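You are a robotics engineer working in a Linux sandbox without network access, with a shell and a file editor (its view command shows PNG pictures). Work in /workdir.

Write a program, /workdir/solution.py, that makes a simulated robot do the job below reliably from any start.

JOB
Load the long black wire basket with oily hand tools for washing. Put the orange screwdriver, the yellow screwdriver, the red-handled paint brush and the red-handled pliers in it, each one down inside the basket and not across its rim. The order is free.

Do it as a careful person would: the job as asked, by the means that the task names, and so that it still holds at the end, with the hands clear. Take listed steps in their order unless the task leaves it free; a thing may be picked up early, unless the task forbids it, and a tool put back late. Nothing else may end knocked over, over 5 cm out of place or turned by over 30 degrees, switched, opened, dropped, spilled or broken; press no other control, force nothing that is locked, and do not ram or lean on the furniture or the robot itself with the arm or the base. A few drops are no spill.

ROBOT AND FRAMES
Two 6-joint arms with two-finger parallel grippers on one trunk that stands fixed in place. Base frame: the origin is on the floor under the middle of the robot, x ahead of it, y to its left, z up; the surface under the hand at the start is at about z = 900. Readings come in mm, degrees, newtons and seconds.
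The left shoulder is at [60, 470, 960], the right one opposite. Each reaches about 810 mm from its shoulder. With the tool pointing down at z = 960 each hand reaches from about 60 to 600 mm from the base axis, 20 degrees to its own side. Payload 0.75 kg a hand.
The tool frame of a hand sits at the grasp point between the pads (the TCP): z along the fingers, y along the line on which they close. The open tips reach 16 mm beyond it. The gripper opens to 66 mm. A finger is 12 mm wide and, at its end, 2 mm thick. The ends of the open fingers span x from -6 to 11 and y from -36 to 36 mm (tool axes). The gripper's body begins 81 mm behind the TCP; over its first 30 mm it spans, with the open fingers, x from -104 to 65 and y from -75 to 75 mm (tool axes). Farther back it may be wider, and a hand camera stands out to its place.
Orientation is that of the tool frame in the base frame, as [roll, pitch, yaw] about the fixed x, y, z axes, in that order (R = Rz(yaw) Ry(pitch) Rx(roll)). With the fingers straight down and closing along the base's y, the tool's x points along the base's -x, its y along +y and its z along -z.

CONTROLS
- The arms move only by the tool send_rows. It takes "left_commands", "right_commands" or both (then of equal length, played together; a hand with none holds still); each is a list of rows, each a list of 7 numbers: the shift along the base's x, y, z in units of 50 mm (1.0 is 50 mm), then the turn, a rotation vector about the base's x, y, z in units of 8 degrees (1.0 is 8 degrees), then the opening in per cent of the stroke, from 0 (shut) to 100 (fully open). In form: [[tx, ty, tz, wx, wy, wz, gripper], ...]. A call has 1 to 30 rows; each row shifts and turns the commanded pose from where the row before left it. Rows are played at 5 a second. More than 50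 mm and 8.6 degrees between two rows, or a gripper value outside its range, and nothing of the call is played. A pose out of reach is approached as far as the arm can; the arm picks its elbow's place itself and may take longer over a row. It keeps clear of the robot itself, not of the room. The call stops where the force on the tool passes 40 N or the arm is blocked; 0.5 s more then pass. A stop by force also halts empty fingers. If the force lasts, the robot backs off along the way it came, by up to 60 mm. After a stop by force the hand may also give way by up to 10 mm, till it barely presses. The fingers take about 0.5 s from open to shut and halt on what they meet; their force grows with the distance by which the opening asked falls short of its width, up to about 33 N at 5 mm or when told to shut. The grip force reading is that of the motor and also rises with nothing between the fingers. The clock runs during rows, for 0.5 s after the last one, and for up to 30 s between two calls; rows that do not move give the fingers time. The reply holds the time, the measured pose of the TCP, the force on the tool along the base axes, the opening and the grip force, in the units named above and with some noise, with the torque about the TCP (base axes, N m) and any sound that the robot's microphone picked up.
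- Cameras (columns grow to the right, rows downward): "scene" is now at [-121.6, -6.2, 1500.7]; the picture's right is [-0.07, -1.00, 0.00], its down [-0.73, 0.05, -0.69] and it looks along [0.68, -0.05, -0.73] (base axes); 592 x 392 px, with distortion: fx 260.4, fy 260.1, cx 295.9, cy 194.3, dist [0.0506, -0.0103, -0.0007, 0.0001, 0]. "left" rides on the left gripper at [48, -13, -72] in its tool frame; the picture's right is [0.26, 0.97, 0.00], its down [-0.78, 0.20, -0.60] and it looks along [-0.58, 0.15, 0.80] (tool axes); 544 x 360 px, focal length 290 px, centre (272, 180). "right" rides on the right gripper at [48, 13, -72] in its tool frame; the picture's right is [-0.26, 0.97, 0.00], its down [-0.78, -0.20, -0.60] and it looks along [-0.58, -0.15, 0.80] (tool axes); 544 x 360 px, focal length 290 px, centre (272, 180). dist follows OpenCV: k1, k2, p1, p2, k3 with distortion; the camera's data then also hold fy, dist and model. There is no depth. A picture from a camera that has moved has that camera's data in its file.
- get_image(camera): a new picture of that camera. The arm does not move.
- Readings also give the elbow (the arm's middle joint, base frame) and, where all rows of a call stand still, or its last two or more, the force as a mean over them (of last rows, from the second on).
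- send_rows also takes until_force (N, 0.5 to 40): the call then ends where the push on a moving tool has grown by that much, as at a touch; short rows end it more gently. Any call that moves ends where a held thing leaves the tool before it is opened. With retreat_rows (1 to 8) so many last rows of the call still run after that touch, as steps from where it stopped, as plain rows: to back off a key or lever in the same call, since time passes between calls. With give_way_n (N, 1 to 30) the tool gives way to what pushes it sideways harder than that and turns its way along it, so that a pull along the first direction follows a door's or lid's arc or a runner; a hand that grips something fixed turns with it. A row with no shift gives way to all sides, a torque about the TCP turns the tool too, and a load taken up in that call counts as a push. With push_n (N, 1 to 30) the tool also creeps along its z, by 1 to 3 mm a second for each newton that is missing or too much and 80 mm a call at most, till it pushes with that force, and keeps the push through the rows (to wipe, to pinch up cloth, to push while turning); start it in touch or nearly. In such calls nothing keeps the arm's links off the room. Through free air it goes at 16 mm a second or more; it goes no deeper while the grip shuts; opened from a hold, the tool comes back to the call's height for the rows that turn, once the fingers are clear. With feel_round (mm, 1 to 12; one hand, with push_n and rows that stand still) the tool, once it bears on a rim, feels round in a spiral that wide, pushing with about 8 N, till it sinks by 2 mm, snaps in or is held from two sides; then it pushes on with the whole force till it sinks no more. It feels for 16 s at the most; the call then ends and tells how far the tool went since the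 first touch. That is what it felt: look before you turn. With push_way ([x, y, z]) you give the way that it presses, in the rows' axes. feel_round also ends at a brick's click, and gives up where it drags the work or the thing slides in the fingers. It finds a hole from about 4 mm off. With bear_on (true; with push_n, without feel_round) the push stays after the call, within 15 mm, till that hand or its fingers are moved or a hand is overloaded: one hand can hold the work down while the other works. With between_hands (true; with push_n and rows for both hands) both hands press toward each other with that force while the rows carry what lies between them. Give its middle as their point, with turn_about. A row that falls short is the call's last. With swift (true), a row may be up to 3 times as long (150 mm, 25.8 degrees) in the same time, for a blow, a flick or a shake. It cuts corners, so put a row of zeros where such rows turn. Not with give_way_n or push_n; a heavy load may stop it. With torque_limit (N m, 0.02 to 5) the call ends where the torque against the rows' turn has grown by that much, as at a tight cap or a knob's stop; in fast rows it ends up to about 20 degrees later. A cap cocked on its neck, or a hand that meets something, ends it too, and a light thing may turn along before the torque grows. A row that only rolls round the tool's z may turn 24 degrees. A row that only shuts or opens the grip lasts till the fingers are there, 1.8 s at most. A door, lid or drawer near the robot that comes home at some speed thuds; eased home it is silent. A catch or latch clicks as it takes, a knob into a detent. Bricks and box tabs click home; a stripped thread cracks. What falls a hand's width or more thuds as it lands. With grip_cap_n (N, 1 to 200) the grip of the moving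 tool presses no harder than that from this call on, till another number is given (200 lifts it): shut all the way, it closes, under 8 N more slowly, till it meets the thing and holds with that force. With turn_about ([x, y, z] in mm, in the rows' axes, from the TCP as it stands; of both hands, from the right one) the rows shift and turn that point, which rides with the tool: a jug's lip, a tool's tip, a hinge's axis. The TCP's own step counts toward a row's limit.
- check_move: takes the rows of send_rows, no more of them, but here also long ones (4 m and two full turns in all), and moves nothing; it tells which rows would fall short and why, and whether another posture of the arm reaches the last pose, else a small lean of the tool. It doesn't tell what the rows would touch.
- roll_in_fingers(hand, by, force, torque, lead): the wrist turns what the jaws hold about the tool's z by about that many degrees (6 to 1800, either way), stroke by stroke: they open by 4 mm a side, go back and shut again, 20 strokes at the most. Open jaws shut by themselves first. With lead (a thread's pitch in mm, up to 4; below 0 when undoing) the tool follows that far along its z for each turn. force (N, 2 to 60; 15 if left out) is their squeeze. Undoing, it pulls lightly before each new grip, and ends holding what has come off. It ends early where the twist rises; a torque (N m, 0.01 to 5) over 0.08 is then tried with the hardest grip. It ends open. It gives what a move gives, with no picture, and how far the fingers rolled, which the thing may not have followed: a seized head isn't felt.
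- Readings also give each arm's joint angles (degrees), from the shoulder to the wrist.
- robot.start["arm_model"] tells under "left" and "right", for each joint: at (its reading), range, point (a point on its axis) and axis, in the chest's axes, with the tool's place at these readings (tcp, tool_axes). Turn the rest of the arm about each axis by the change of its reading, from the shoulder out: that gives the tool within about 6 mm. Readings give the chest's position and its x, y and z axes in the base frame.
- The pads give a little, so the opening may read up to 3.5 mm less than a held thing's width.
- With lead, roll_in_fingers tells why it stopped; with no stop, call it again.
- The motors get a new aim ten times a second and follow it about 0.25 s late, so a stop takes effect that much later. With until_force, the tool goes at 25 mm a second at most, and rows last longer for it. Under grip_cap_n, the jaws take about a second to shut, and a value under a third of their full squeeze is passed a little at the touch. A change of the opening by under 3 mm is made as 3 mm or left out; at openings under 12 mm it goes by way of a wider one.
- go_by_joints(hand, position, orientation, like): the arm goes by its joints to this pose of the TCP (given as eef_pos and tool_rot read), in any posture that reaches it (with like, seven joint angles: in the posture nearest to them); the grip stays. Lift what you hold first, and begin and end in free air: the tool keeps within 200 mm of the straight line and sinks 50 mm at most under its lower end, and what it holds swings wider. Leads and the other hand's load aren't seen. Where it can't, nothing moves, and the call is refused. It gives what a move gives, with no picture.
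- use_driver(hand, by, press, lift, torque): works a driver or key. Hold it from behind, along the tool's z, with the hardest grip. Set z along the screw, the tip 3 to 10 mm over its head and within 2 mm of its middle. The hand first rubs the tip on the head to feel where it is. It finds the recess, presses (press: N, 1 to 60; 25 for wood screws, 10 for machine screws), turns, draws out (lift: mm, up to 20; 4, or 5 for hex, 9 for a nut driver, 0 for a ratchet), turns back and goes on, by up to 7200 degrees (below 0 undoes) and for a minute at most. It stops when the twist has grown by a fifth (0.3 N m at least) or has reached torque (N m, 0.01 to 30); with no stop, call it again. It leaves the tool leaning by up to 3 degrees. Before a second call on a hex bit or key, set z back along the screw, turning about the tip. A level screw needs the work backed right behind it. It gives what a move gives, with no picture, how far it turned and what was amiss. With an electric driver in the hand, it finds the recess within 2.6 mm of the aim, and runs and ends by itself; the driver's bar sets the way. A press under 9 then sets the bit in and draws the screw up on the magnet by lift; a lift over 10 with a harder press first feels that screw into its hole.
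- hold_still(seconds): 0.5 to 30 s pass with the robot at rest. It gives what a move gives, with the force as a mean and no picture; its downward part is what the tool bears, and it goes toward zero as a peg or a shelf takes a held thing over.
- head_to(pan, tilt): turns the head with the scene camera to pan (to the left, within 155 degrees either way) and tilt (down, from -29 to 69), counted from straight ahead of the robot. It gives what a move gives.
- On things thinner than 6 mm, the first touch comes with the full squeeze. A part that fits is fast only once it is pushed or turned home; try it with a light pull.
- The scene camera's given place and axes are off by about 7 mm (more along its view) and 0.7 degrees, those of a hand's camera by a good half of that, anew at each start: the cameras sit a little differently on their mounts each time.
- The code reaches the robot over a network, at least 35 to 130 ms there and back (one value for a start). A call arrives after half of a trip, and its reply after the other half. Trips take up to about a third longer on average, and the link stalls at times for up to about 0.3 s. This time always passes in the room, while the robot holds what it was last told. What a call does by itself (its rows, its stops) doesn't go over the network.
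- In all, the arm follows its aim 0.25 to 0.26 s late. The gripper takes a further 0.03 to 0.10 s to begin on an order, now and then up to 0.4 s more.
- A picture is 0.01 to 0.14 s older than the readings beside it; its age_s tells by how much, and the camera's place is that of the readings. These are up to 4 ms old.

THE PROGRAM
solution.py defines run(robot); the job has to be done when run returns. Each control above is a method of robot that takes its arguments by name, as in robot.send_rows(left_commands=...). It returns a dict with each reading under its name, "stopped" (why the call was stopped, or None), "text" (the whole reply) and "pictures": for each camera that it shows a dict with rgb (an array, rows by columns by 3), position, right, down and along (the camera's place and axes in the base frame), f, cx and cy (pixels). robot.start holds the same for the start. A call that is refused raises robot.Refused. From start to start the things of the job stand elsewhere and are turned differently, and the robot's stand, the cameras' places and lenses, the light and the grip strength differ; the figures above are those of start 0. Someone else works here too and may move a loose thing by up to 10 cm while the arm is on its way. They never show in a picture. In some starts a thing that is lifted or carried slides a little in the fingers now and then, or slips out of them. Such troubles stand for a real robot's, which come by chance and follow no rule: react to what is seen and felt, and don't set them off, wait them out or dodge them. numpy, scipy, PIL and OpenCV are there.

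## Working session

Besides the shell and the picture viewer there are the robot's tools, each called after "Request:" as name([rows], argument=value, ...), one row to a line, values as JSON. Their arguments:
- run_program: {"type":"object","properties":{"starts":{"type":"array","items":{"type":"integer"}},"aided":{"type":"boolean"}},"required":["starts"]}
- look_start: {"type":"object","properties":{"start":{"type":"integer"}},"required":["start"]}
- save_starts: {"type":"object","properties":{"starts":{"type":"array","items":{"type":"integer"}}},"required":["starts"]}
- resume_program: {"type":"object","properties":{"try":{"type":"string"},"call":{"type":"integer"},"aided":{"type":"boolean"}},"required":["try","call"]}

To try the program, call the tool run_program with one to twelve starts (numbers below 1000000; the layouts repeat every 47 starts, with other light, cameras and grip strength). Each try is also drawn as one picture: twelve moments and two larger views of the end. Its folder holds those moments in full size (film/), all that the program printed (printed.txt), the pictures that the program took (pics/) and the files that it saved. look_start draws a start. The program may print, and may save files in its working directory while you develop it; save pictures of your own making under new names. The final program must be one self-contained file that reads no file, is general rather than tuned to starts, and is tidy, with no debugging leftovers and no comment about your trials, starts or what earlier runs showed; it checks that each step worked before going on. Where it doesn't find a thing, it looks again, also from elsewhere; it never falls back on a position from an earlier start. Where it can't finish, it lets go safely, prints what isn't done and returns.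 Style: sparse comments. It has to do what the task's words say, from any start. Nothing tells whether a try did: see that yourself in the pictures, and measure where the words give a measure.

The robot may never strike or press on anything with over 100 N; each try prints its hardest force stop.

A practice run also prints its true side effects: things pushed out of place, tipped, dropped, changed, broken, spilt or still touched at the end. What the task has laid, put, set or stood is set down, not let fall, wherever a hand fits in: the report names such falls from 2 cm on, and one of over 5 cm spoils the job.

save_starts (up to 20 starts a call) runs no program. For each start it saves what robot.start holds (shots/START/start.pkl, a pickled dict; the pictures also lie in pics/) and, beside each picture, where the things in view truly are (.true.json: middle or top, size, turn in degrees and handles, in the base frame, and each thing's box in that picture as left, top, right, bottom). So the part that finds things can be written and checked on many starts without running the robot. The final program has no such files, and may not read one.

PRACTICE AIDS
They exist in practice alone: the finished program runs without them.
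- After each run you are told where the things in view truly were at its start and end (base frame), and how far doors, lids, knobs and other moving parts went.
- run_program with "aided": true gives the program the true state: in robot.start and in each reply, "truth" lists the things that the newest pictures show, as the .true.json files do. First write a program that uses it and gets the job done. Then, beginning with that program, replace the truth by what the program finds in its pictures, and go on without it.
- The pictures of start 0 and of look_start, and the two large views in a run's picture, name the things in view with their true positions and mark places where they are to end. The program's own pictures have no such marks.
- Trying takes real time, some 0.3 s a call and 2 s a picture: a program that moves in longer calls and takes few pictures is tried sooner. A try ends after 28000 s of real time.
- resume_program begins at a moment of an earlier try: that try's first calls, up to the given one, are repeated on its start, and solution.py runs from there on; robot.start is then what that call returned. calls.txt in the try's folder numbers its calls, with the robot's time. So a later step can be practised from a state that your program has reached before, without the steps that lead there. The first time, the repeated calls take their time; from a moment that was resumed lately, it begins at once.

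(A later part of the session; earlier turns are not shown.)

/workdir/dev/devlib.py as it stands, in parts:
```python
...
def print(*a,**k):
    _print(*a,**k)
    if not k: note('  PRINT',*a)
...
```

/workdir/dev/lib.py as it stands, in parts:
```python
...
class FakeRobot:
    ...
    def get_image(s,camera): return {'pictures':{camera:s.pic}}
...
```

View /workdir/runs/046_start246/film.png

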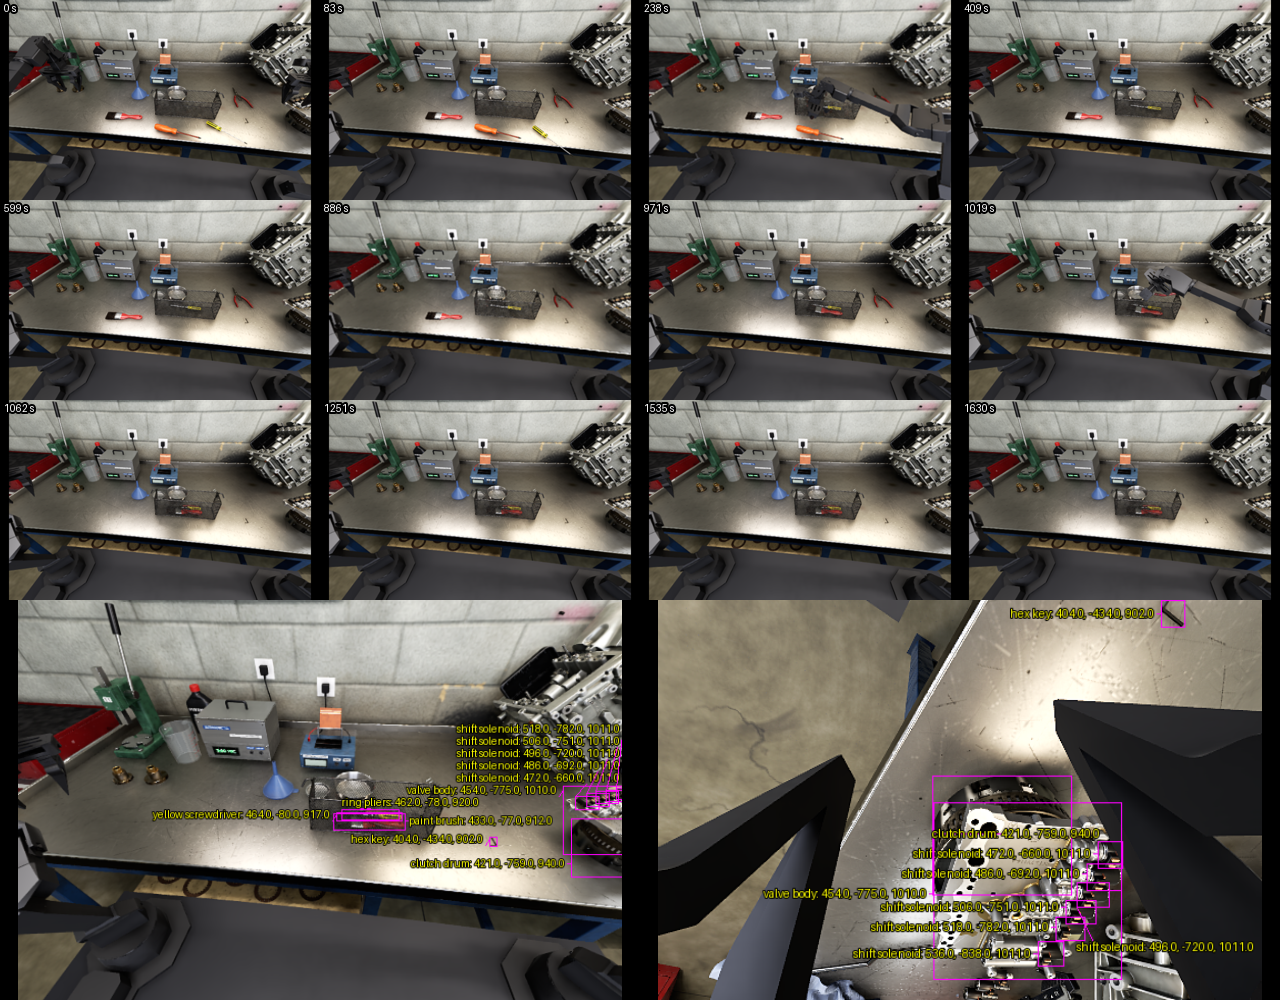

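View /workdir/runs/046_start248/film.png

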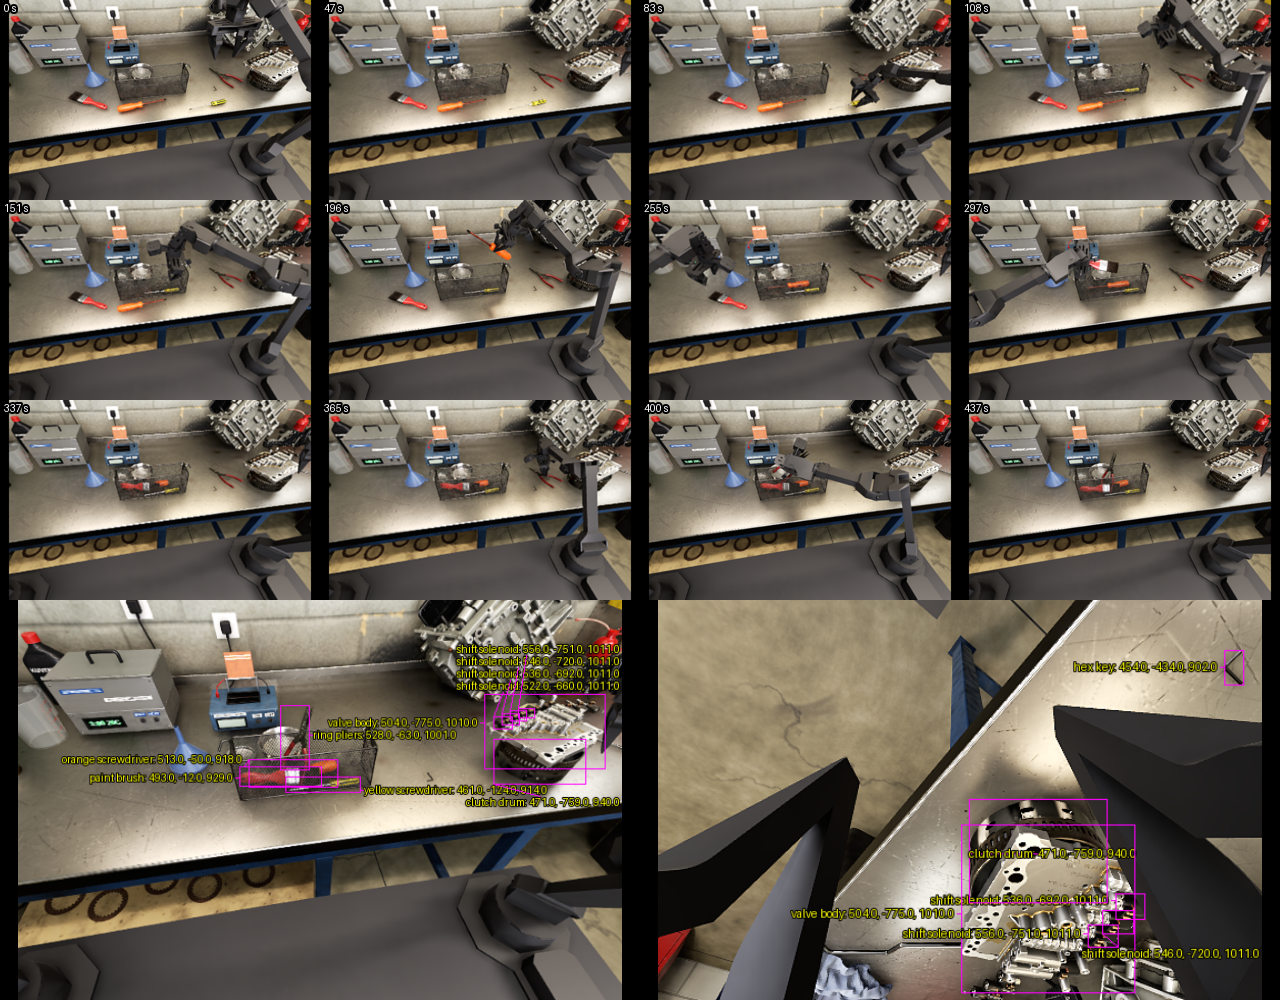

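View /workdir/runs/046_start254/film.png

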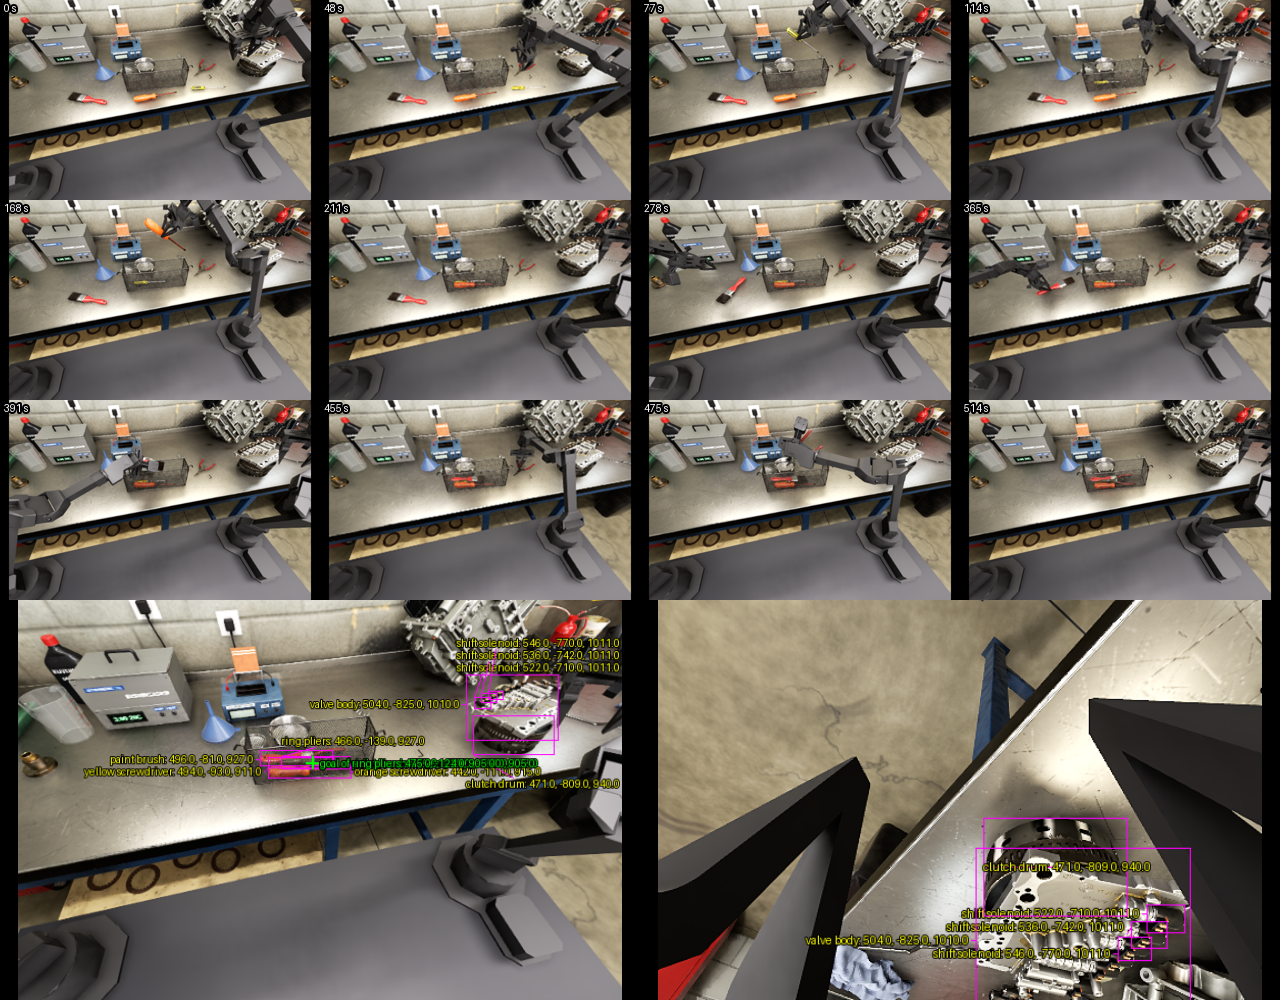

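```bash
cd /workdir && cat dev/seq.py; head -5 runs/046_start246/calls.txt | cut -c1-300; ls runs/046_start246/pics | wc -l; grep -n -i "left the tool" runs/046_start246/calls.txt runs/046_start254/calls.txt | cut -c1-300
```

```text
import sys,glob,cv2,numpy as np
sys.path.insert(0,'/workdir/dev'); from data import sheet
d,a,b=sys.argv[1],int(sys.argv[2]),int(sys.argv[3]); n=int(sys.argv[4]) if len(sys.argv)>4 else 4
ims=[]
for f in sorted(glob.glob(f'/workdir/runs/{d}/pics/*.png')):
    name=f.split('/')[-1][:-4]; k=int(name.split('_')[0])
    if a<=k<=b:
        im=cv2.imread(f)
        if 'scene' in name: im=im[100:300,140:442]
        im=cv2.resize(im,(480,318),interpolation=cv2.INTER_CUBIC); cv2.putText(im,name,(4,310),0,.7,(0,255,255),2); ims.append(im)
sheet(ims,n)
1 2.9 s send_rows
2 5.5 s send_rows
3 5.6 s get_image
4 8.6 s send_rows
5 14.9 s send_rows
390
```

```bash
cd /workdir && ls runs/046_start246/pics | grep png | head -100 | tr '\n' ' '; echo; ls runs/046_start254/pics | grep png | tr '\n' ' '; echo; ls runs/046_start248/pics | grep png | tail -22 | tr '\n' ' '
```

```text
000_left.png 000_right.png 000_scene.png 004_scene.png 008_right.png 015_left.png 019_scene.png 023_scene.png 024_right.png 028_right.png 034_right.png 039_right.png 051_right.png 062_scene.png 066_scene.png 067_right.png 073_right.png 076_right.png 080_scene.png 084_scene.png 085_right.png 089_right.png 095_right.png 098_right.png 110_right.png 120_right.png 124_scene.png 125_right.png 130_scene.png 131_right.png 136_scene.png 137_right.png 142_scene.png 153_scene.png 156_right.png 159_scene.png 164_scene.png 165_right.png 171_right.png 174_right.png 176_right.png 190_right.png 202_scene.png 205_right.png 210_scene.png 211_right.png 215_right.png 219_right.png 222_right.png 233_right.png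 244_scene.png 247_right.png 250_right.png 256_left.png 262_right.png 267_right.png 271_left.png 277_right.png 280_right.png 282_scene.png 285_right.png 288_right.png 294_left.png 299_right.png 304_right.png 308_left.png 314_right.png 317_right.png 319_scene.png 322_right.png 325_right.png 331_left.png 336_right.png 340_right.png 345_left.png 350_right.png 353_right.png 356_scene.png 359_right.png 362_right.png 367_left.png 373_right.png 377_right.png 381_left.png 387_right.png 390_right.png 392_scene.png 395_right.png 398_right.png 403_left.png 409_right.png 413_right.png 417_left.png 423_right.png 426_right.png 428_scene.png 431_right.png 434_right.png 439_left.png 445_right.png 
000_left.png 000_right.png 000_scene.png 004_scene.png 008_right.png 015_left.png 019_scene.png 023_scene.png 024_right.png 031_right.png 033_right.png 035_right.png 050_right.png 055_right.png 057_scene.png 058_right.png 063_scene.png 064_right.png 069_scene.png 070_right.png 074_scene.png 087_scene.png 091_right.png 093_scene.png 098_scene.png 099_right.png 105_right.png 109_right.png 112_right.png 126_right.png 135_right.png 138_scene.png 139_right.png 144_scene.png 145_right.png 147_scene.png 148_right.png 153_scene.png 164_scene.png 167_right.png 170_scene.png 175_scene.png 176_left.png 182_left.png 187_left.png 193_left.png 209_left.png 219_scene.png 222_scene.png 223_left.png 229_left.png 232_left.png 236_left.png 248_left.png 256_left.png 263_scene.png 266_scene.png 267_left.png 273_left.png 277_left.png 282_left.png 296_left.png 300_left.png 302_scene.png 303_left.png 308_scene.png 309_left.png 314_scene.png 315_left.png 318_scene.png 329_scene.png 332_right.png 334_scene.png 337_scene.png 338_right.png 344_right.png 349_right.png 353_right.png 363_right.png 368_right.png 370_scene.png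 371_right.png 376_scene.png 377_right.png 382_scene.png 383_right.png 387_scene.png 398_scene.png 401_right.png 404_right.png 406_scene.png 
240_scene.png 252_scene.png 256_right.png 260_scene.png 263_scene.png 264_right.png 268_right.png 270_right.png 275_right.png 288_right.png 292_right.png 294_scene.png 295_right.png 300_scene.png 301_right.png 306_scene.png 307_right.png 312_scene.png 323_scene.png 327_right.png 330_right.png 333_scene.png 
```

```bash
cd /workdir && python3 dev/seq.py 046_start246 159 247 5 && cp pics/z.png pics/z1.png && python3 dev/seq.py 046_start254 170 267 5 && cp pics/z.png pics/z2.png && python3 dev/seq.py 046_start248 292 333 4 && cp pics/z.png pics/z3.png
```

```text
(no output)
```

View /workdir/pics/z1.png

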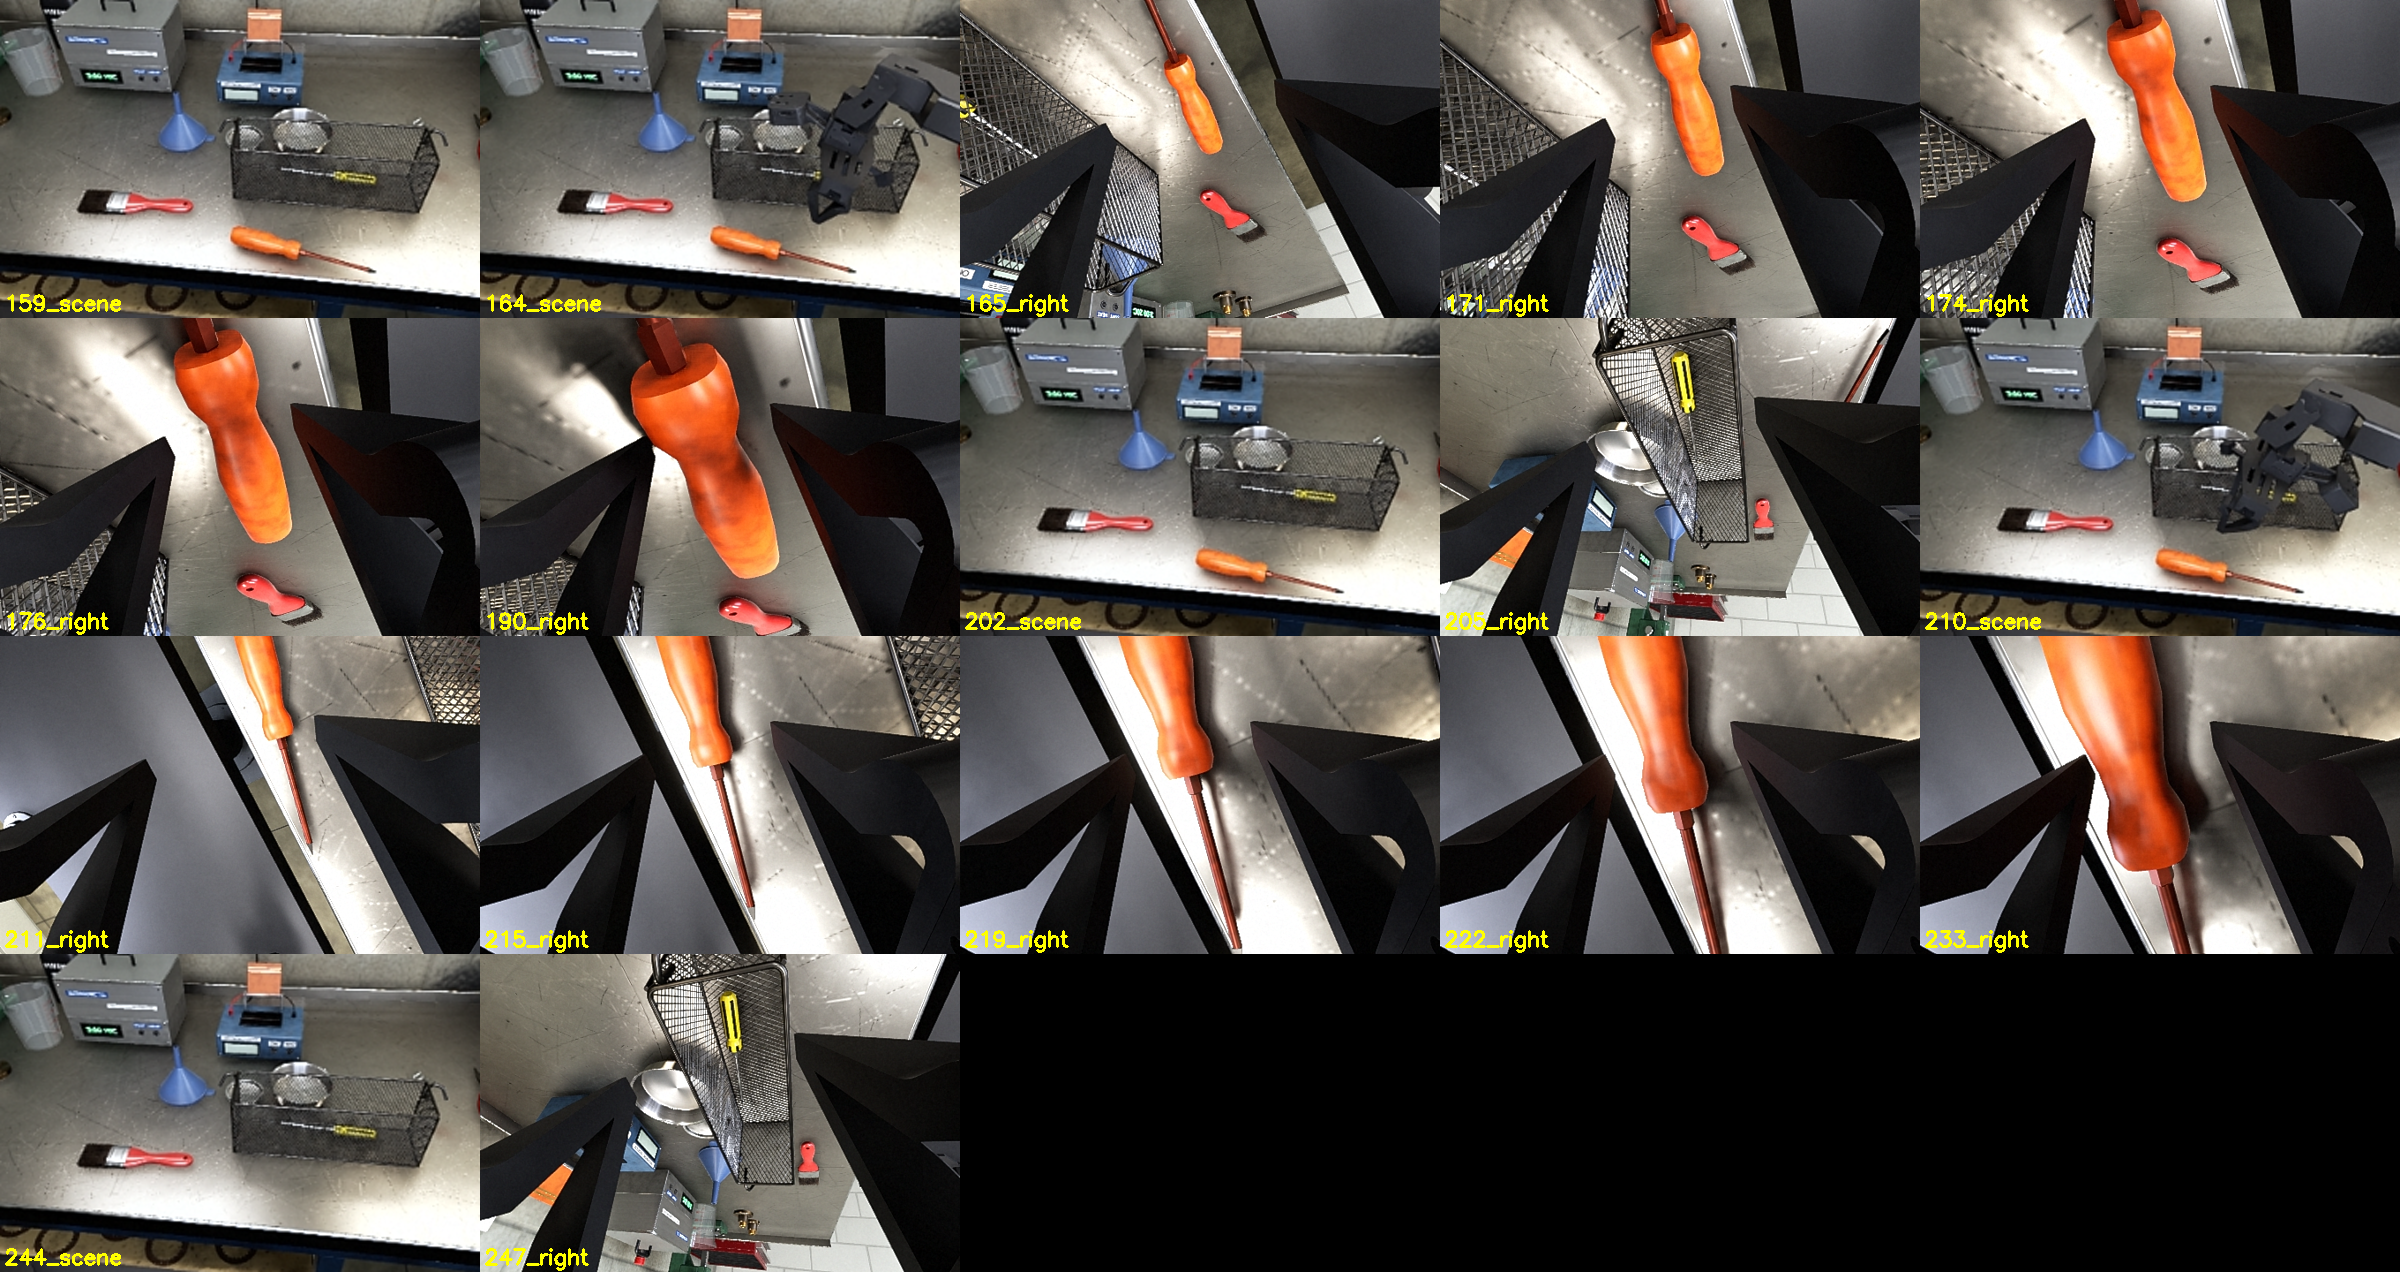

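View /workdir/pics/z2.png

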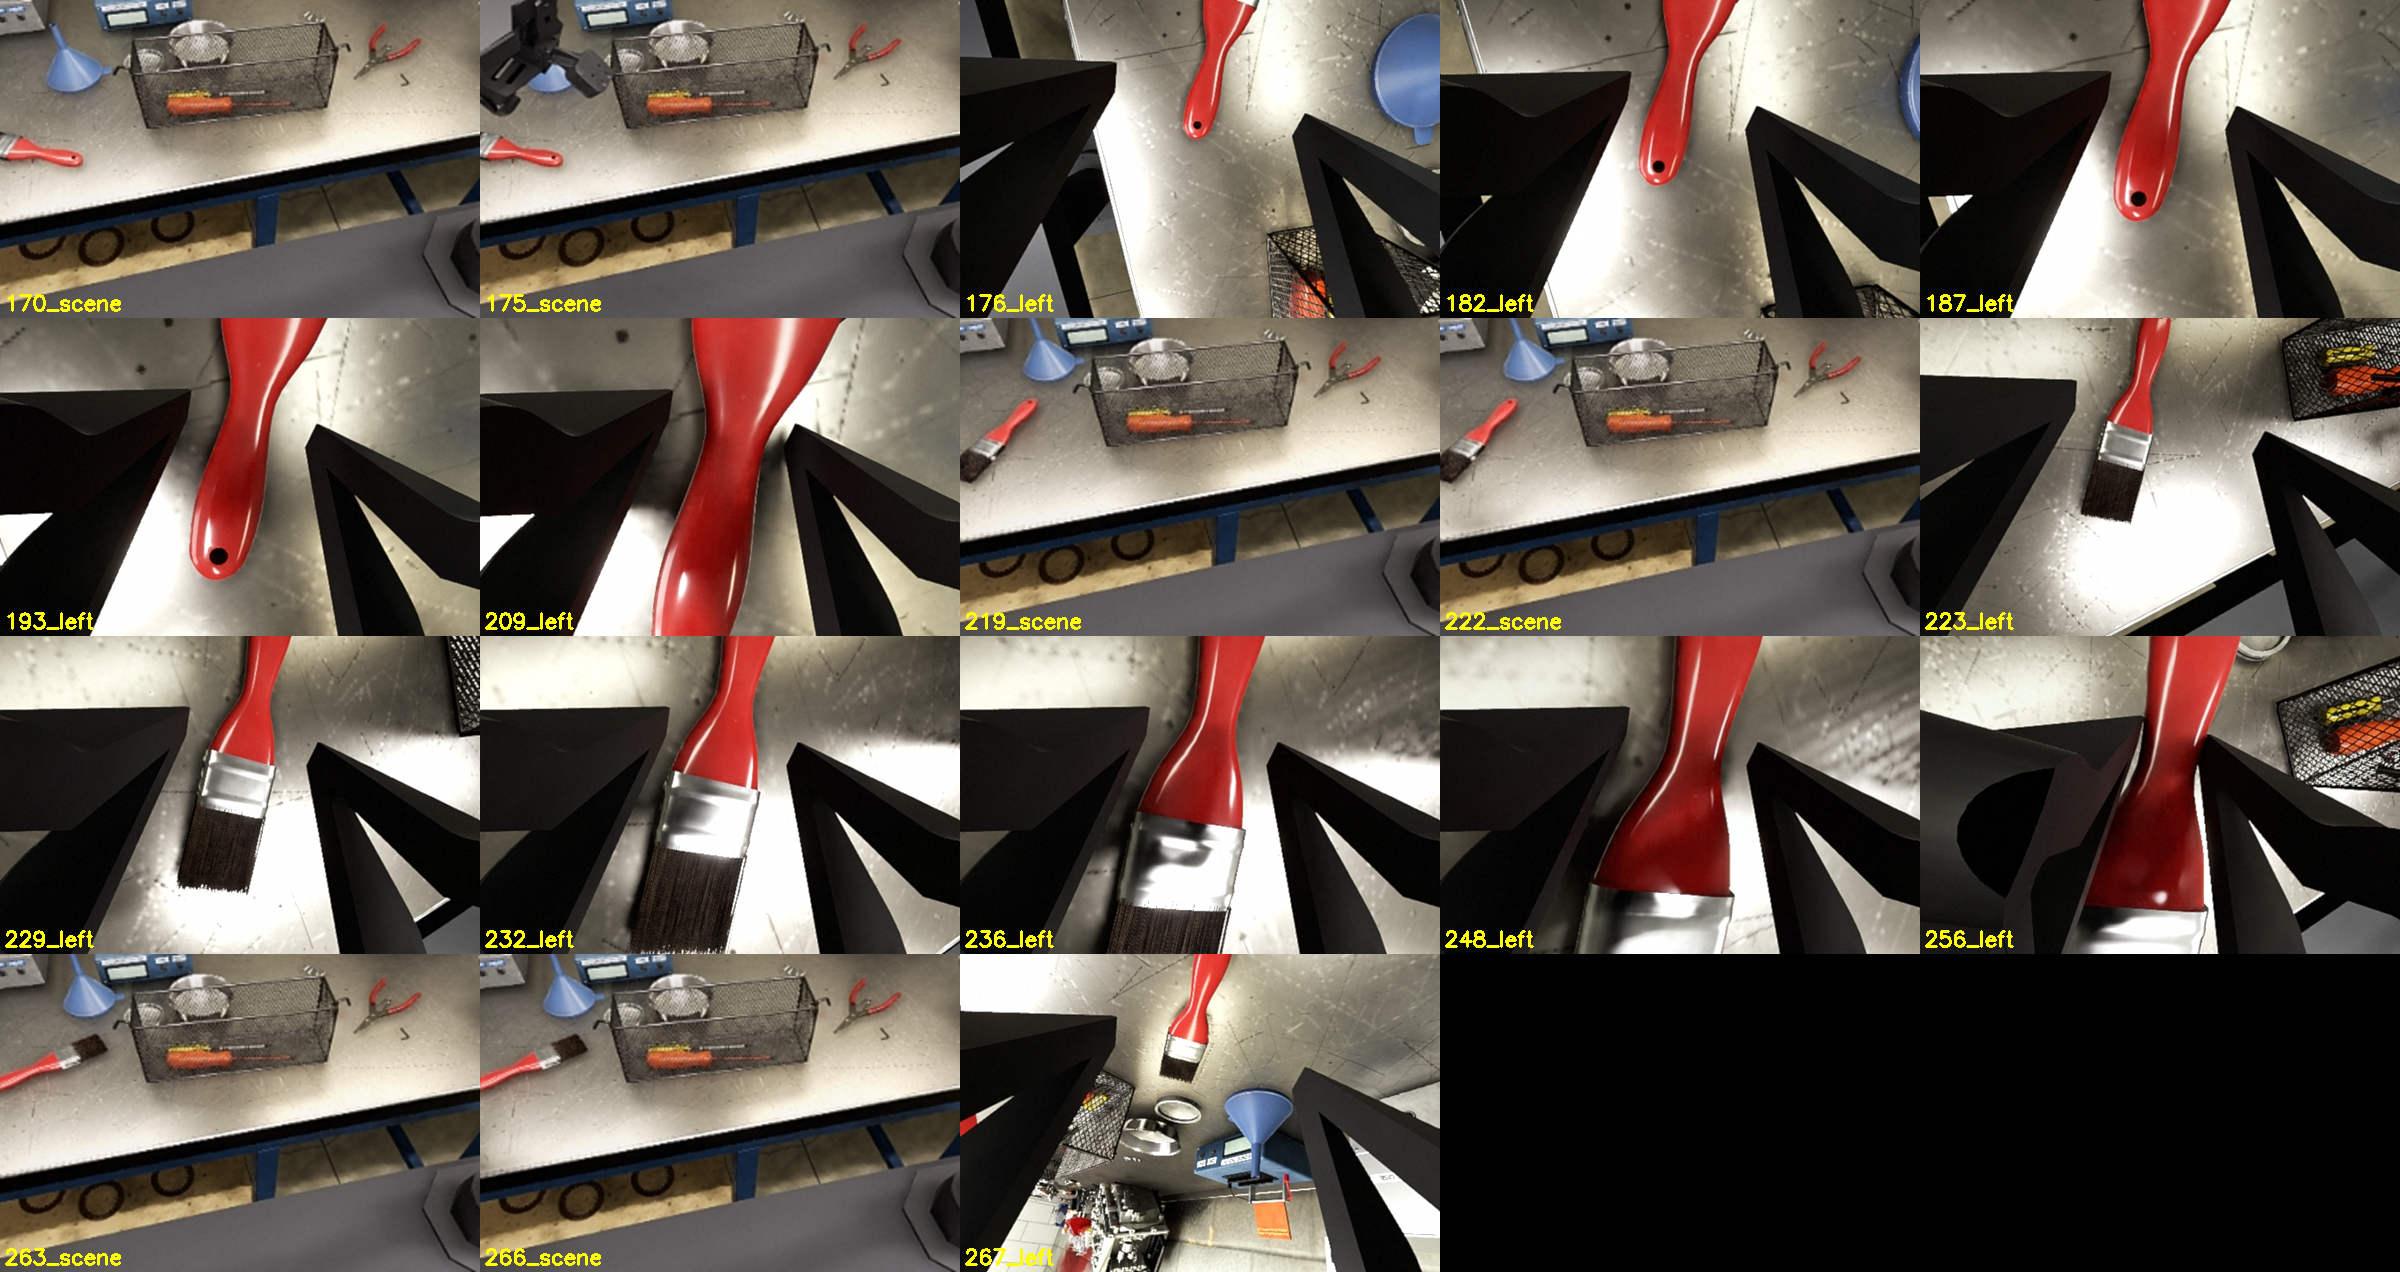

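View /workdir/pics/z3.png

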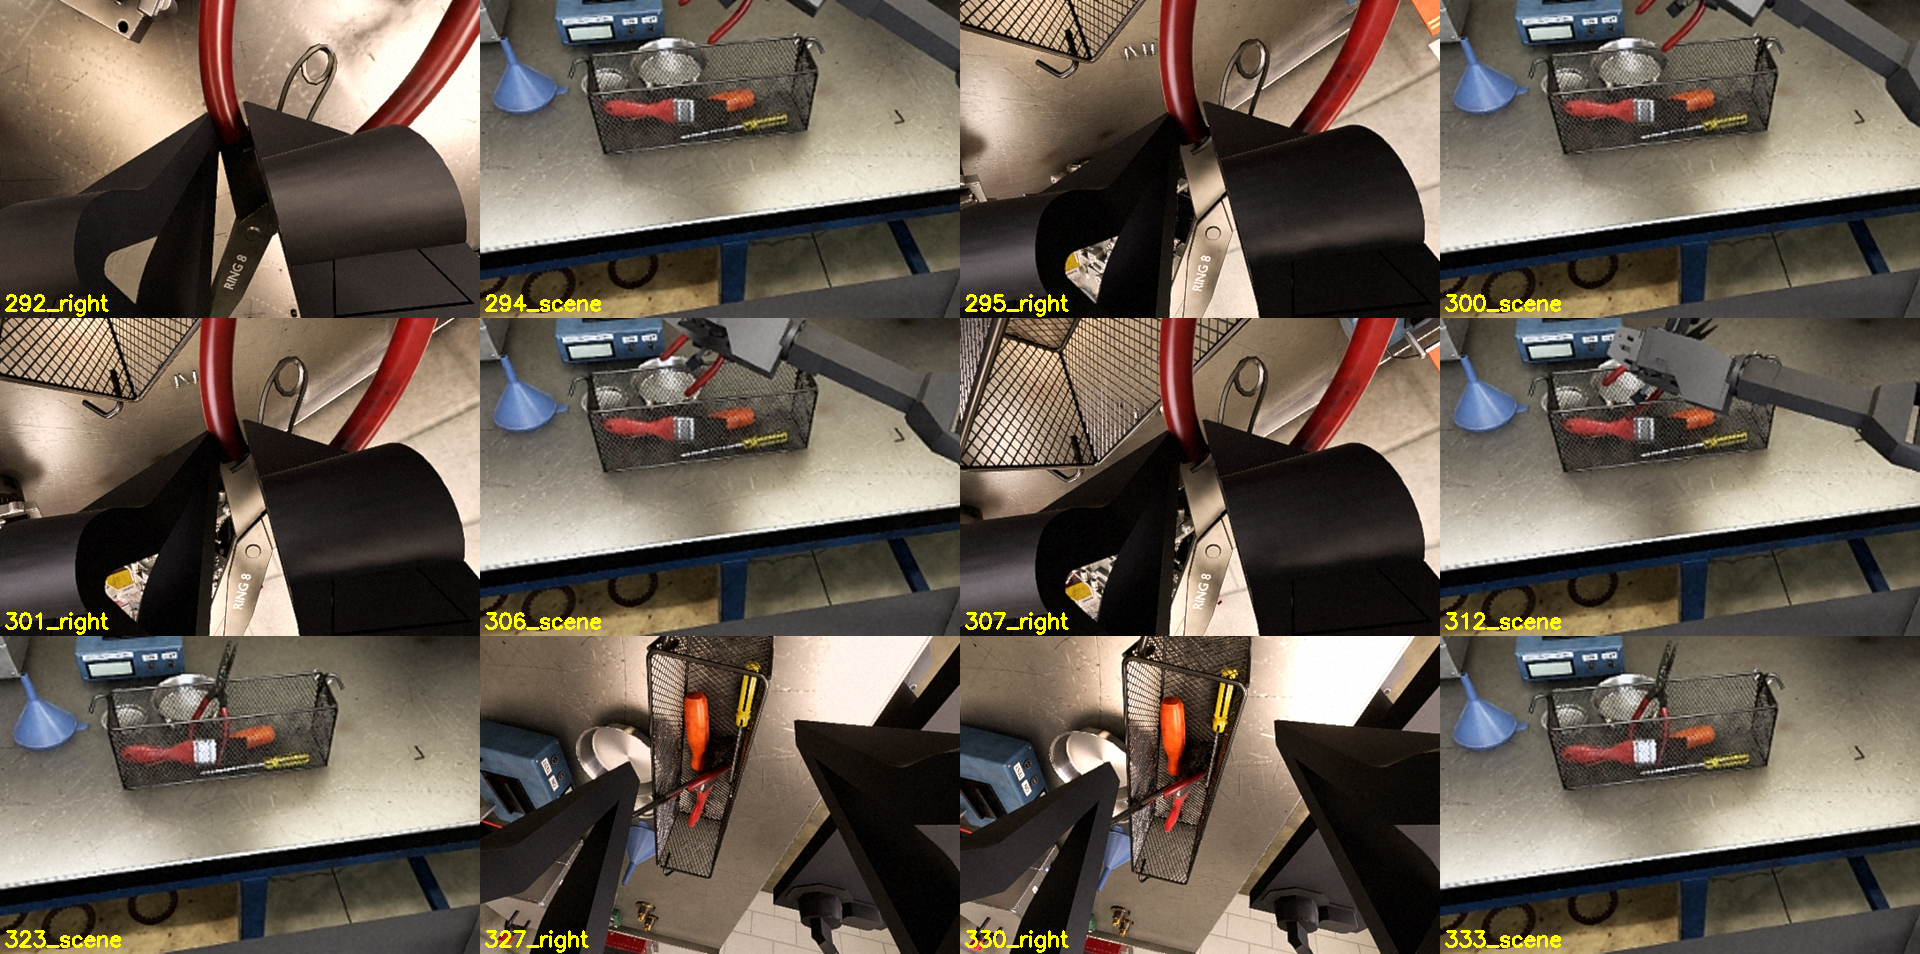

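```bash
cd /workdir && sed -n '268,306p' runs/046_start248/calls.txt | tr '\n' ';'; echo; cat dev/devlib.py | head -120
```

```text
268 384.7 s send_rows;269 385.5 s send_rows;270 386.3 s send_rows;271 386.3 s get_image;272 386.5 s get_image;273 390.2 s send_rows;274 391.1 s send_rows;275 391.8 s send_rows;276 392.6 s send_rows;277 392.6 s get_image;278 392.8 s get_image;279 397.4 s send_rows;280 398.1 s send_rows;281 398.9 s send_rows;282 399.7 s send_rows;283 399.7 s get_image;284 400.9 s send_rows;285 402.1 s send_rows;286 404.2 s send_rows;287 405.4 s send_rows;288 406.4 s send_rows;289 407.1 s send_rows;290 408.5 s send_rows;291 409.6 s send_rows;292 416.2 s send_rows;293 417.8 s send_rows;294 417.8 s get_image;295 419.2 s send_rows;296 425.7 s send_rows;297 426.5 s send_rows;298 426.6 s get_image;299 428.0 s send_rows;300 429.2 s send_rows;301 429.2 s get_image;302 436.1 s send_rows;303 436.9 s send_rows;304 436.9 s get_image;


import re,pickle,time,traceback
np.set_printoptions(precision=1,suppress=True,linewidth=200)
LOG=[];TRUTH={};NOTES=open('notes.txt','w')
TNAME={'pliers':'ring pliers'}
def note(*a): print(*a,file=NOTES,flush=True)
class Spy:
    def __init__(s,robot): s.r=robot; s.start=robot.start; s.Refused=robot.Refused; s.n=0; s.t=0; s.take(robot.start)
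    def take(s,r):
        s.t=r.get('t',s.t)
        for t in r.get('truth',[]): TRUTH[t['name']]=dict(t,t=s.t)
    def __getattr__(s,name):
        def call(**k):
            r=getattr(s.r,name)(**k); s.n+=1; s.take(r); s.last=r
            if name=='get_image': s.pic=r['pictures'][k['camera']]
            if 'out of reach' in r['text']: note('   SHORT call',s.n,[l[:200] for l in r['text'].split('\n') if 'out of reach' in l])
            if r.get('stopped'): note('   STOP call',s.n,re.sub(r'the force on the tool passed its limit|; the comm.*|.the readings.*','',r['stopped']),[(r[h+'_eef_pos'],r[h+'_ft_force'],int(stretch(h,np.array(r[h+'_eef_pos']),Rotation.from_euler('xyz',r[h+'_tool_rot'],degrees=True).as_matrix()))) for h in SIDE if h+'_commands' in k])
            return r
        return call
def fmt(x):
    if isinstance(x,Sighting): return ('UP' if x.upright else '')+'S(%s %.0f seen %.2f m %.2f f %.2f st %.0f sc %.2f)'%(x.point.round(),x.yaw,x.seen,x.match,x.fill,x.strain,x.score)
    if isinstance(x,Hold):
        G=x.axes; return 'H(%s %s t%.0f l%.0f %s)'%(x.hand,x.tool.name[:3],-np.degrees(np.arcsin(G[2,0]/np.hypot(G[2,0],G[2,2]))),np.degrees(np.arcsin(G[2,1])),('+' if G[0,0]>0 else '-')+(' g%d'%x.tool.grips.index(x.grip) if len(x.tool.grips)>1 else '')+('' if x.firm else ' WEAK'))
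    if isinstance(x,Drop): return 'D(c%.0f %s->%s z%s)'%(x.cost,x.hover[0].round(),x.release[0].round(),(x.release[1][:,2]*10).round())
    if isinstance(x,Basket): return 'B(%s %.1f %.2f)'%(x.centre[:2].round(),x.yaw,x.score)
    if isinstance(x,(tuple,list)): return ' '.join(map(fmt,x))
    if isinstance(x,View): return ''
    return str(x)
def truth_of(tool):
    t=TRUTH.get(TNAME.get(tool.name,tool.name))
    return t and 'T(%s yaw %.0f tilt %.0f z %s)'%(t['centre'],t['yaw'],t['tilt'],t['foot_top_z'])
CUR={}
def trace(owner,name,extra=None):
    f=getattr(owner,name) if owner else globals()[name]
    def g(*a,**k):
        for x in a:
            if isinstance(x,Hold): CUR['hold']=x
        r=f(*a,**k); note('%3d %4.0fs'%(SPY.n,SPY.t),name,fmt(r) if r is not None else '-',extra(*a) if extra else ''); return r
    setattr(owner,name,g) if owner else globals().__setitem__(name,g)
_look=HandCamera.look
def _looklog(self,*a,**k):
    v=_look(self,*a,**k); A=self.arm
    LOG.append(dict(kind='hand',n=SPY.n,hand=A.hand,pose=A.pose,opening=A.opening,pic=SPY.pic,truth=dict(TRUTH),shift=self.SHIFTS[self.votes.argmax()],load=A.load.copy(),
                    hold=CUR.get('hold') and (CUR['hold'].tool.name,CUR['hold'].place,CUR['hold'].axes),basket=CUR.get('job') and (CUR['job'].basket.centre,CUR['job'].basket.yaw),by=traceback.extract_stack()[-2].name))
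    return v
HandCamera.look=_looklog
_survey=Job.survey
def _surveylog(self,*a,**k):
    CUR['job']=self; b=self.basket; v=_survey(self,*a,**k)
    if b is not self.basket: note('%3d BASKET'%SPY.n,fmt(self.basket),TRUTH.get('mesh basket',{}).get('top'))
    LOG.append(dict(kind='scene',n=SPY.n,pic=SPY.pic,truth=dict(TRUTH),free=v.free>.5)); return v
Job.survey=_surveylog
arm_state=lambda A:'p%s op %.1f g%.0f F%s'%(A.p.round(),A.opening,SPY.last[A.hand+'_grip_force'],SPY.last[A.hand+'_ft_force'])
trace(None,'plan_pick',lambda t,s,*a:fmt(s)); trace(Job,'sight'); trace(Arm,'touch_down',lambda A,p,*a:arm_state(A)+' exp %.0f'%a[2])
trace(Job,'grasp',lambda j,h,*a:arm_state(j.arms[h.hand])); trace(None,'fit_to_basket'); trace(None,'plan_relay'); trace(Job,'on_rim'); trace(Job,'search'); trace(Job,'shows_inside'); trace(Job,'set_down',lambda j,h,s:fmt(s)+' '+str(truth_of(h.tool)))
trace(Job,'inspect',lambda j,*a:fmt(j.basket)+' offset %s contents %s'%(j.offset,[int(x) for x in j.contents.values()])); trace(Job,'locate',lambda j,t:t.name+' '+str(truth_of(t))); trace(Job,'check_hold',lambda j,h:'m %.2f op %.1f '%(CUR['best'].match,j.arms[h.hand].opening)+'p%s '%j.arms[h.hand].p.round()+str(truth_of(h.tool)))
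trace(Job,'put_in',lambda j,h,*a:fmt(CUR.get('drop'))+' '+str(truth_of(h.tool)))
_bo=best_of
def best_of(f): CUR['best']=_bo(f); return CUR['best']
_pd=plan_drop
def plan_drop(*a,**k): CUR['drop']=_pd(*a,**k); return CUR['drop']
_print=print
def print(*a,**k):
    _print(*a,**k)
    if not k: note('  PRINT',*a)
_run=run
def run(robot):
    global SPY
    SPY=Spy(robot)
    try: _run(SPY)
    finally: pickle.dump(LOG,open('log.pkl','wb'))
```

```bash
cd /workdir && sed -n 1,135p src/40_tools.py
```

```text
# ---------------------------------------------------------------- the tools


def symmetric(*profile):
    half = np.array(profile, float)
    return np.vstack([half, half[::-1] * [1, -1]])


def bent_rod(*profile):
    rod = np.array(profile, float)
    tangent = np.gradient(rod[:, :2], axis=0)
    side = tangent[:, ::-1] * [-1, 1] / np.linalg.norm(tangent, axis=1, keepdims=True) * rod[:, 2:]
    return np.vstack([rod[:, :2] + side, (rod[:, :2] - side)[::-1]])


def outline(polygons, spacing):
    """Evenly spaced points round the polygons, with their outward normals."""
    points, normals = [], []
    for polygon in polygons:
        loop = np.vstack([polygon, polygon[:1]])
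        way = np.r_[0, np.cumsum(np.linalg.norm(np.diff(loop, axis=0), axis=1))]
        at = lambda s: np.stack([np.interp(s % way[-1], way, loop[:, i]) for i in range(2)], -1)
        s = np.arange(0, way[-1], spacing)
        tangent = at(s + 1.5) - at(s - 1.5)
        sense = np.sign(cv2.contourArea(polygon.astype(np.float32), True))
        points.append(at(s))
        normals.append(sense * tangent[:, ::-1] * [1, -1] / np.linalg.norm(tangent, axis=1, keepdims=True))
    return tuple(np.pad(np.vstack(a), ((0, 0), (0, 1))) for a in (points, normals))


@dataclass(eq=False)
class Tool:
    """Shape of a tool, with x along it toward its working end and the origin at its neck or pivot."""
    name: str
    hues: tuple
    saturation: float
    handle: list
    blade: np.ndarray
    height: float  # of its axis over the bench
    roundness: float
    grips: list  # best first: x, y, direction and width of the part to take, and whether the tool can be carried by it
    lean: float  # the most that the fingers may lean across the handle and still hold it firmly
    balance: float  # x of its centre of mass
    roll: float = 4.  # how far it may roll between the fingers
    doubt: float = .08  # how much better a new pose in the hand has to fit than the old one
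    slack: float = 21.  # how much wider than the handle the fingers open to take it
    striped: bool = False

    def __post_init__(self):
        self.edge, self.normals = outline(self.handle, 3.)
        (handle, normals), (blade, _) = outline(self.handle, 12.), outline([self.blade], 12.)
        self.balls = np.vstack([handle - .9 * self.roundness * normals, blade])
        self.radii = np.r_[np.full(len(handle), self.roundness), np.full(len(blade), 1.)]
        self.area = sum(cv2.contourArea(p.astype(np.float32)) for p in self.handle)
        self.shells = [(outline([polygon], 12.)[0][:, None] + STAR * size).reshape(-1, 3)
                       for polygon, size in [(p, [3, 3, self.height]) for p in self.handle] + [(self.blade, 7)]]

    def forms(self, grip):
        """The shapes it can take about the part to be gripped: a second handle may swing toward that one."""
        if len(self.handle) == 1:
            return [self]
        side = 1 if grip[1] < 0 else -1
        loose, still = self.handle[::side]
        return [replace(self, handle=[still, loose @ rot_z(side * angle)[:2, :2].T]) for angle in (0, 5, 10, 16, 22)]


PLIERS_GRIP = bent_rod((-36, 19.5, 5.5), (-50, 27, 6), (-65, 34, 6.3), (-80, 38.6, 6.5), (-100, 41.5, 6.5), (-120, 43.7, 6.3),
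                       (-138, 45.7, 5.5), (-146, 46.5, 2))
ORANGE = Tool('orange screwdriver', (16, 36), .85,
              [symmetric((-95, 7), (-89, 13), (-81, 15.5), (-30, 15.5), (0, 10.3), (12, 13.5), (22, 14), (30, 11), (32, 5))],
              symmetric((36, 3.5), (160, 3.3)), height=17, roundness=13,
              grips=[(-2, 0, 0, 28, True), (-60, 0, 0, 31, False)], lean=30, balance=0)
YELLOW = Tool('yellow screwdriver', (49, 67), .65,
              [symmetric((-68, 6), (-65, 10.3), (-5, 10.5), (0, 8), (4, 10.5), (14, 10.5), (18, 6))],
              symmetric((24, 2.5), (139, 2.3)), height=12, roundness=10,
              grips=[(0, 0, 0, 20, True), (-45, 0, 0, 21, False)], lean=15, balance=5, doubt=.3, striped=True)
BRUSH = Tool('paint brush', (-9, 9), .72,
             [symmetric((-75, 2), (-72, 8.5), (-65, 13.5), (-55, 15.3), (-40, 15.3), (-20, 12.2), (-2, 9.3), (7, 10), (20, 14.7),
                        (35, 20.8), (45, 22.7), (51, 23))],
             symmetric((56, 24.5), (145, 25)), height=9, roundness=4,
             grips=[(5, 0, 0, 23, True), (-47, 0, 0, 30, False), (72, 0, 0, 48, False)], lean=5, balance=35)
BRUSH.edge[BRUSH.edge[:, 0] > 50.5, 2] = 7  # the ferrule's border shows on the top face
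PLIERS = Tool('pliers', (-9, 9), .65, [PLIERS_GRIP, PLIERS_GRIP * [1, -1]],
              symmetric((-33, 24), (-6, 9.5), (8, 10), (72, 2)), height=7, roundness=6.5,
              grips=[(-44, -24, 29, 13, True), (-66, 35, -22, 13, True), (-44, 24, -29, 13, True), (2, 0, 0, 20, False)],
              lean=8, balance=-30, roll=16, slack=19)
TOOLS = YELLOW, ORANGE, BRUSH, PLIERS  # the short screwdriver first: on top of the others it could tip up on its end


@dataclass
class Sighting:
    point: np.ndarray
    axes: np.ndarray
    seen: float = 0.  # share of the handle's outline that is in view
    match: float = 0.  # how well that part of it follows a colour edge
    strain: float = 0.
    fill: float = 0.
    score: float = 0.
    level: float = BENCH  # of what it lies on
    upright: bool = False

    @property
    def yaw(self):
        return wrap(bearing(self.axes[:, 1]) - 90)

    @property
    def clear(self):
        return self.match > .45 and self.seen > .15

    @property
    def plain(self):
        return self.match > .6 and self.seen > .7 and self.fill > .3

    def points(self, tool):
        return self.point + tool.balls @ self.axes.T

    def middle(self, tool):
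        return self.point + self.axes @ tool.edge.mean(0)


def best_of(finds):
    return max(filter(None, finds), key=lambda find: find.score, default=None)


def stencil(tool, yaw, cell):
    """Masks of the handle and of a band round it, as seen from above."""
    polygons = [np.pad(p, ((0, 0), (0, 1))) @ rot_z(yaw).T for p in tool.handle]
    low = np.vstack(polygons).min(0)[:2] - 14
    size = np.ceil((np.vstack(polygons).max(0)[:2] + 14 - low) / cell).astype(int)
    inside = np.zeros(size[::-1] * 4, np.float32)
    cv2.fillPoly(inside, [np.rint((p[:, :2] - low) / cell * 4).astype(np.int32) for p in polygons], 1)
    gap = cv2.distanceTransform((1 - inside).astype(np.uint8), cv2.DIST_L2, 3) * cell / 4
    band = ((gap > 3) & (gap < 13)).astype(np.float32)
    return [cv2.resize(a, tuple(size), interpolation=cv2.INTER_AREA) for a in (inside, band)], low + cell / 2
```

```bash
cd /workdir && cat > solution.py <<'EOF'
import numpy as np, cv2
def run(robot):
    ims=[]
    def show(tag):
        r=robot.get_image(camera='scene')
        t=[t for t in r['truth'] if t['name']=='ring pliers']
        print(tag,r['right_eef_pos'],r['right_tool_rot'],r['right_opening'],t and (t[0]['centre'],t[0]['yaw'],t[0]['tilt'],t[0]['foot_top_z']))
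        h=robot.get_image(camera='right')
        a=cv2.resize(np.array(r['pictures']['scene']['rgb'])[90:230,200:410],(420,280),interpolation=cv2.INTER_CUBIC)
        b=cv2.resize(np.array(h['pictures']['right']['rgb']),(420,280))
        ims.append(np.vstack([a,b])[...,::-1])
    show('held')
    g=22/.66
    robot.send_rows(right_commands=[[0,0,0,0,0,0,g]]*2); robot.send_rows(right_commands=[[0,0,0,0,0,0,g]]*3)
    show('open')
    for i in range(2):
        robot.send_rows(right_commands=[[0,0,.3,0,0,0,g]]*3); show('up')
    cv2.imwrite('strip.png',np.hstack(ims))
EOF
```

```text
(no output)
```

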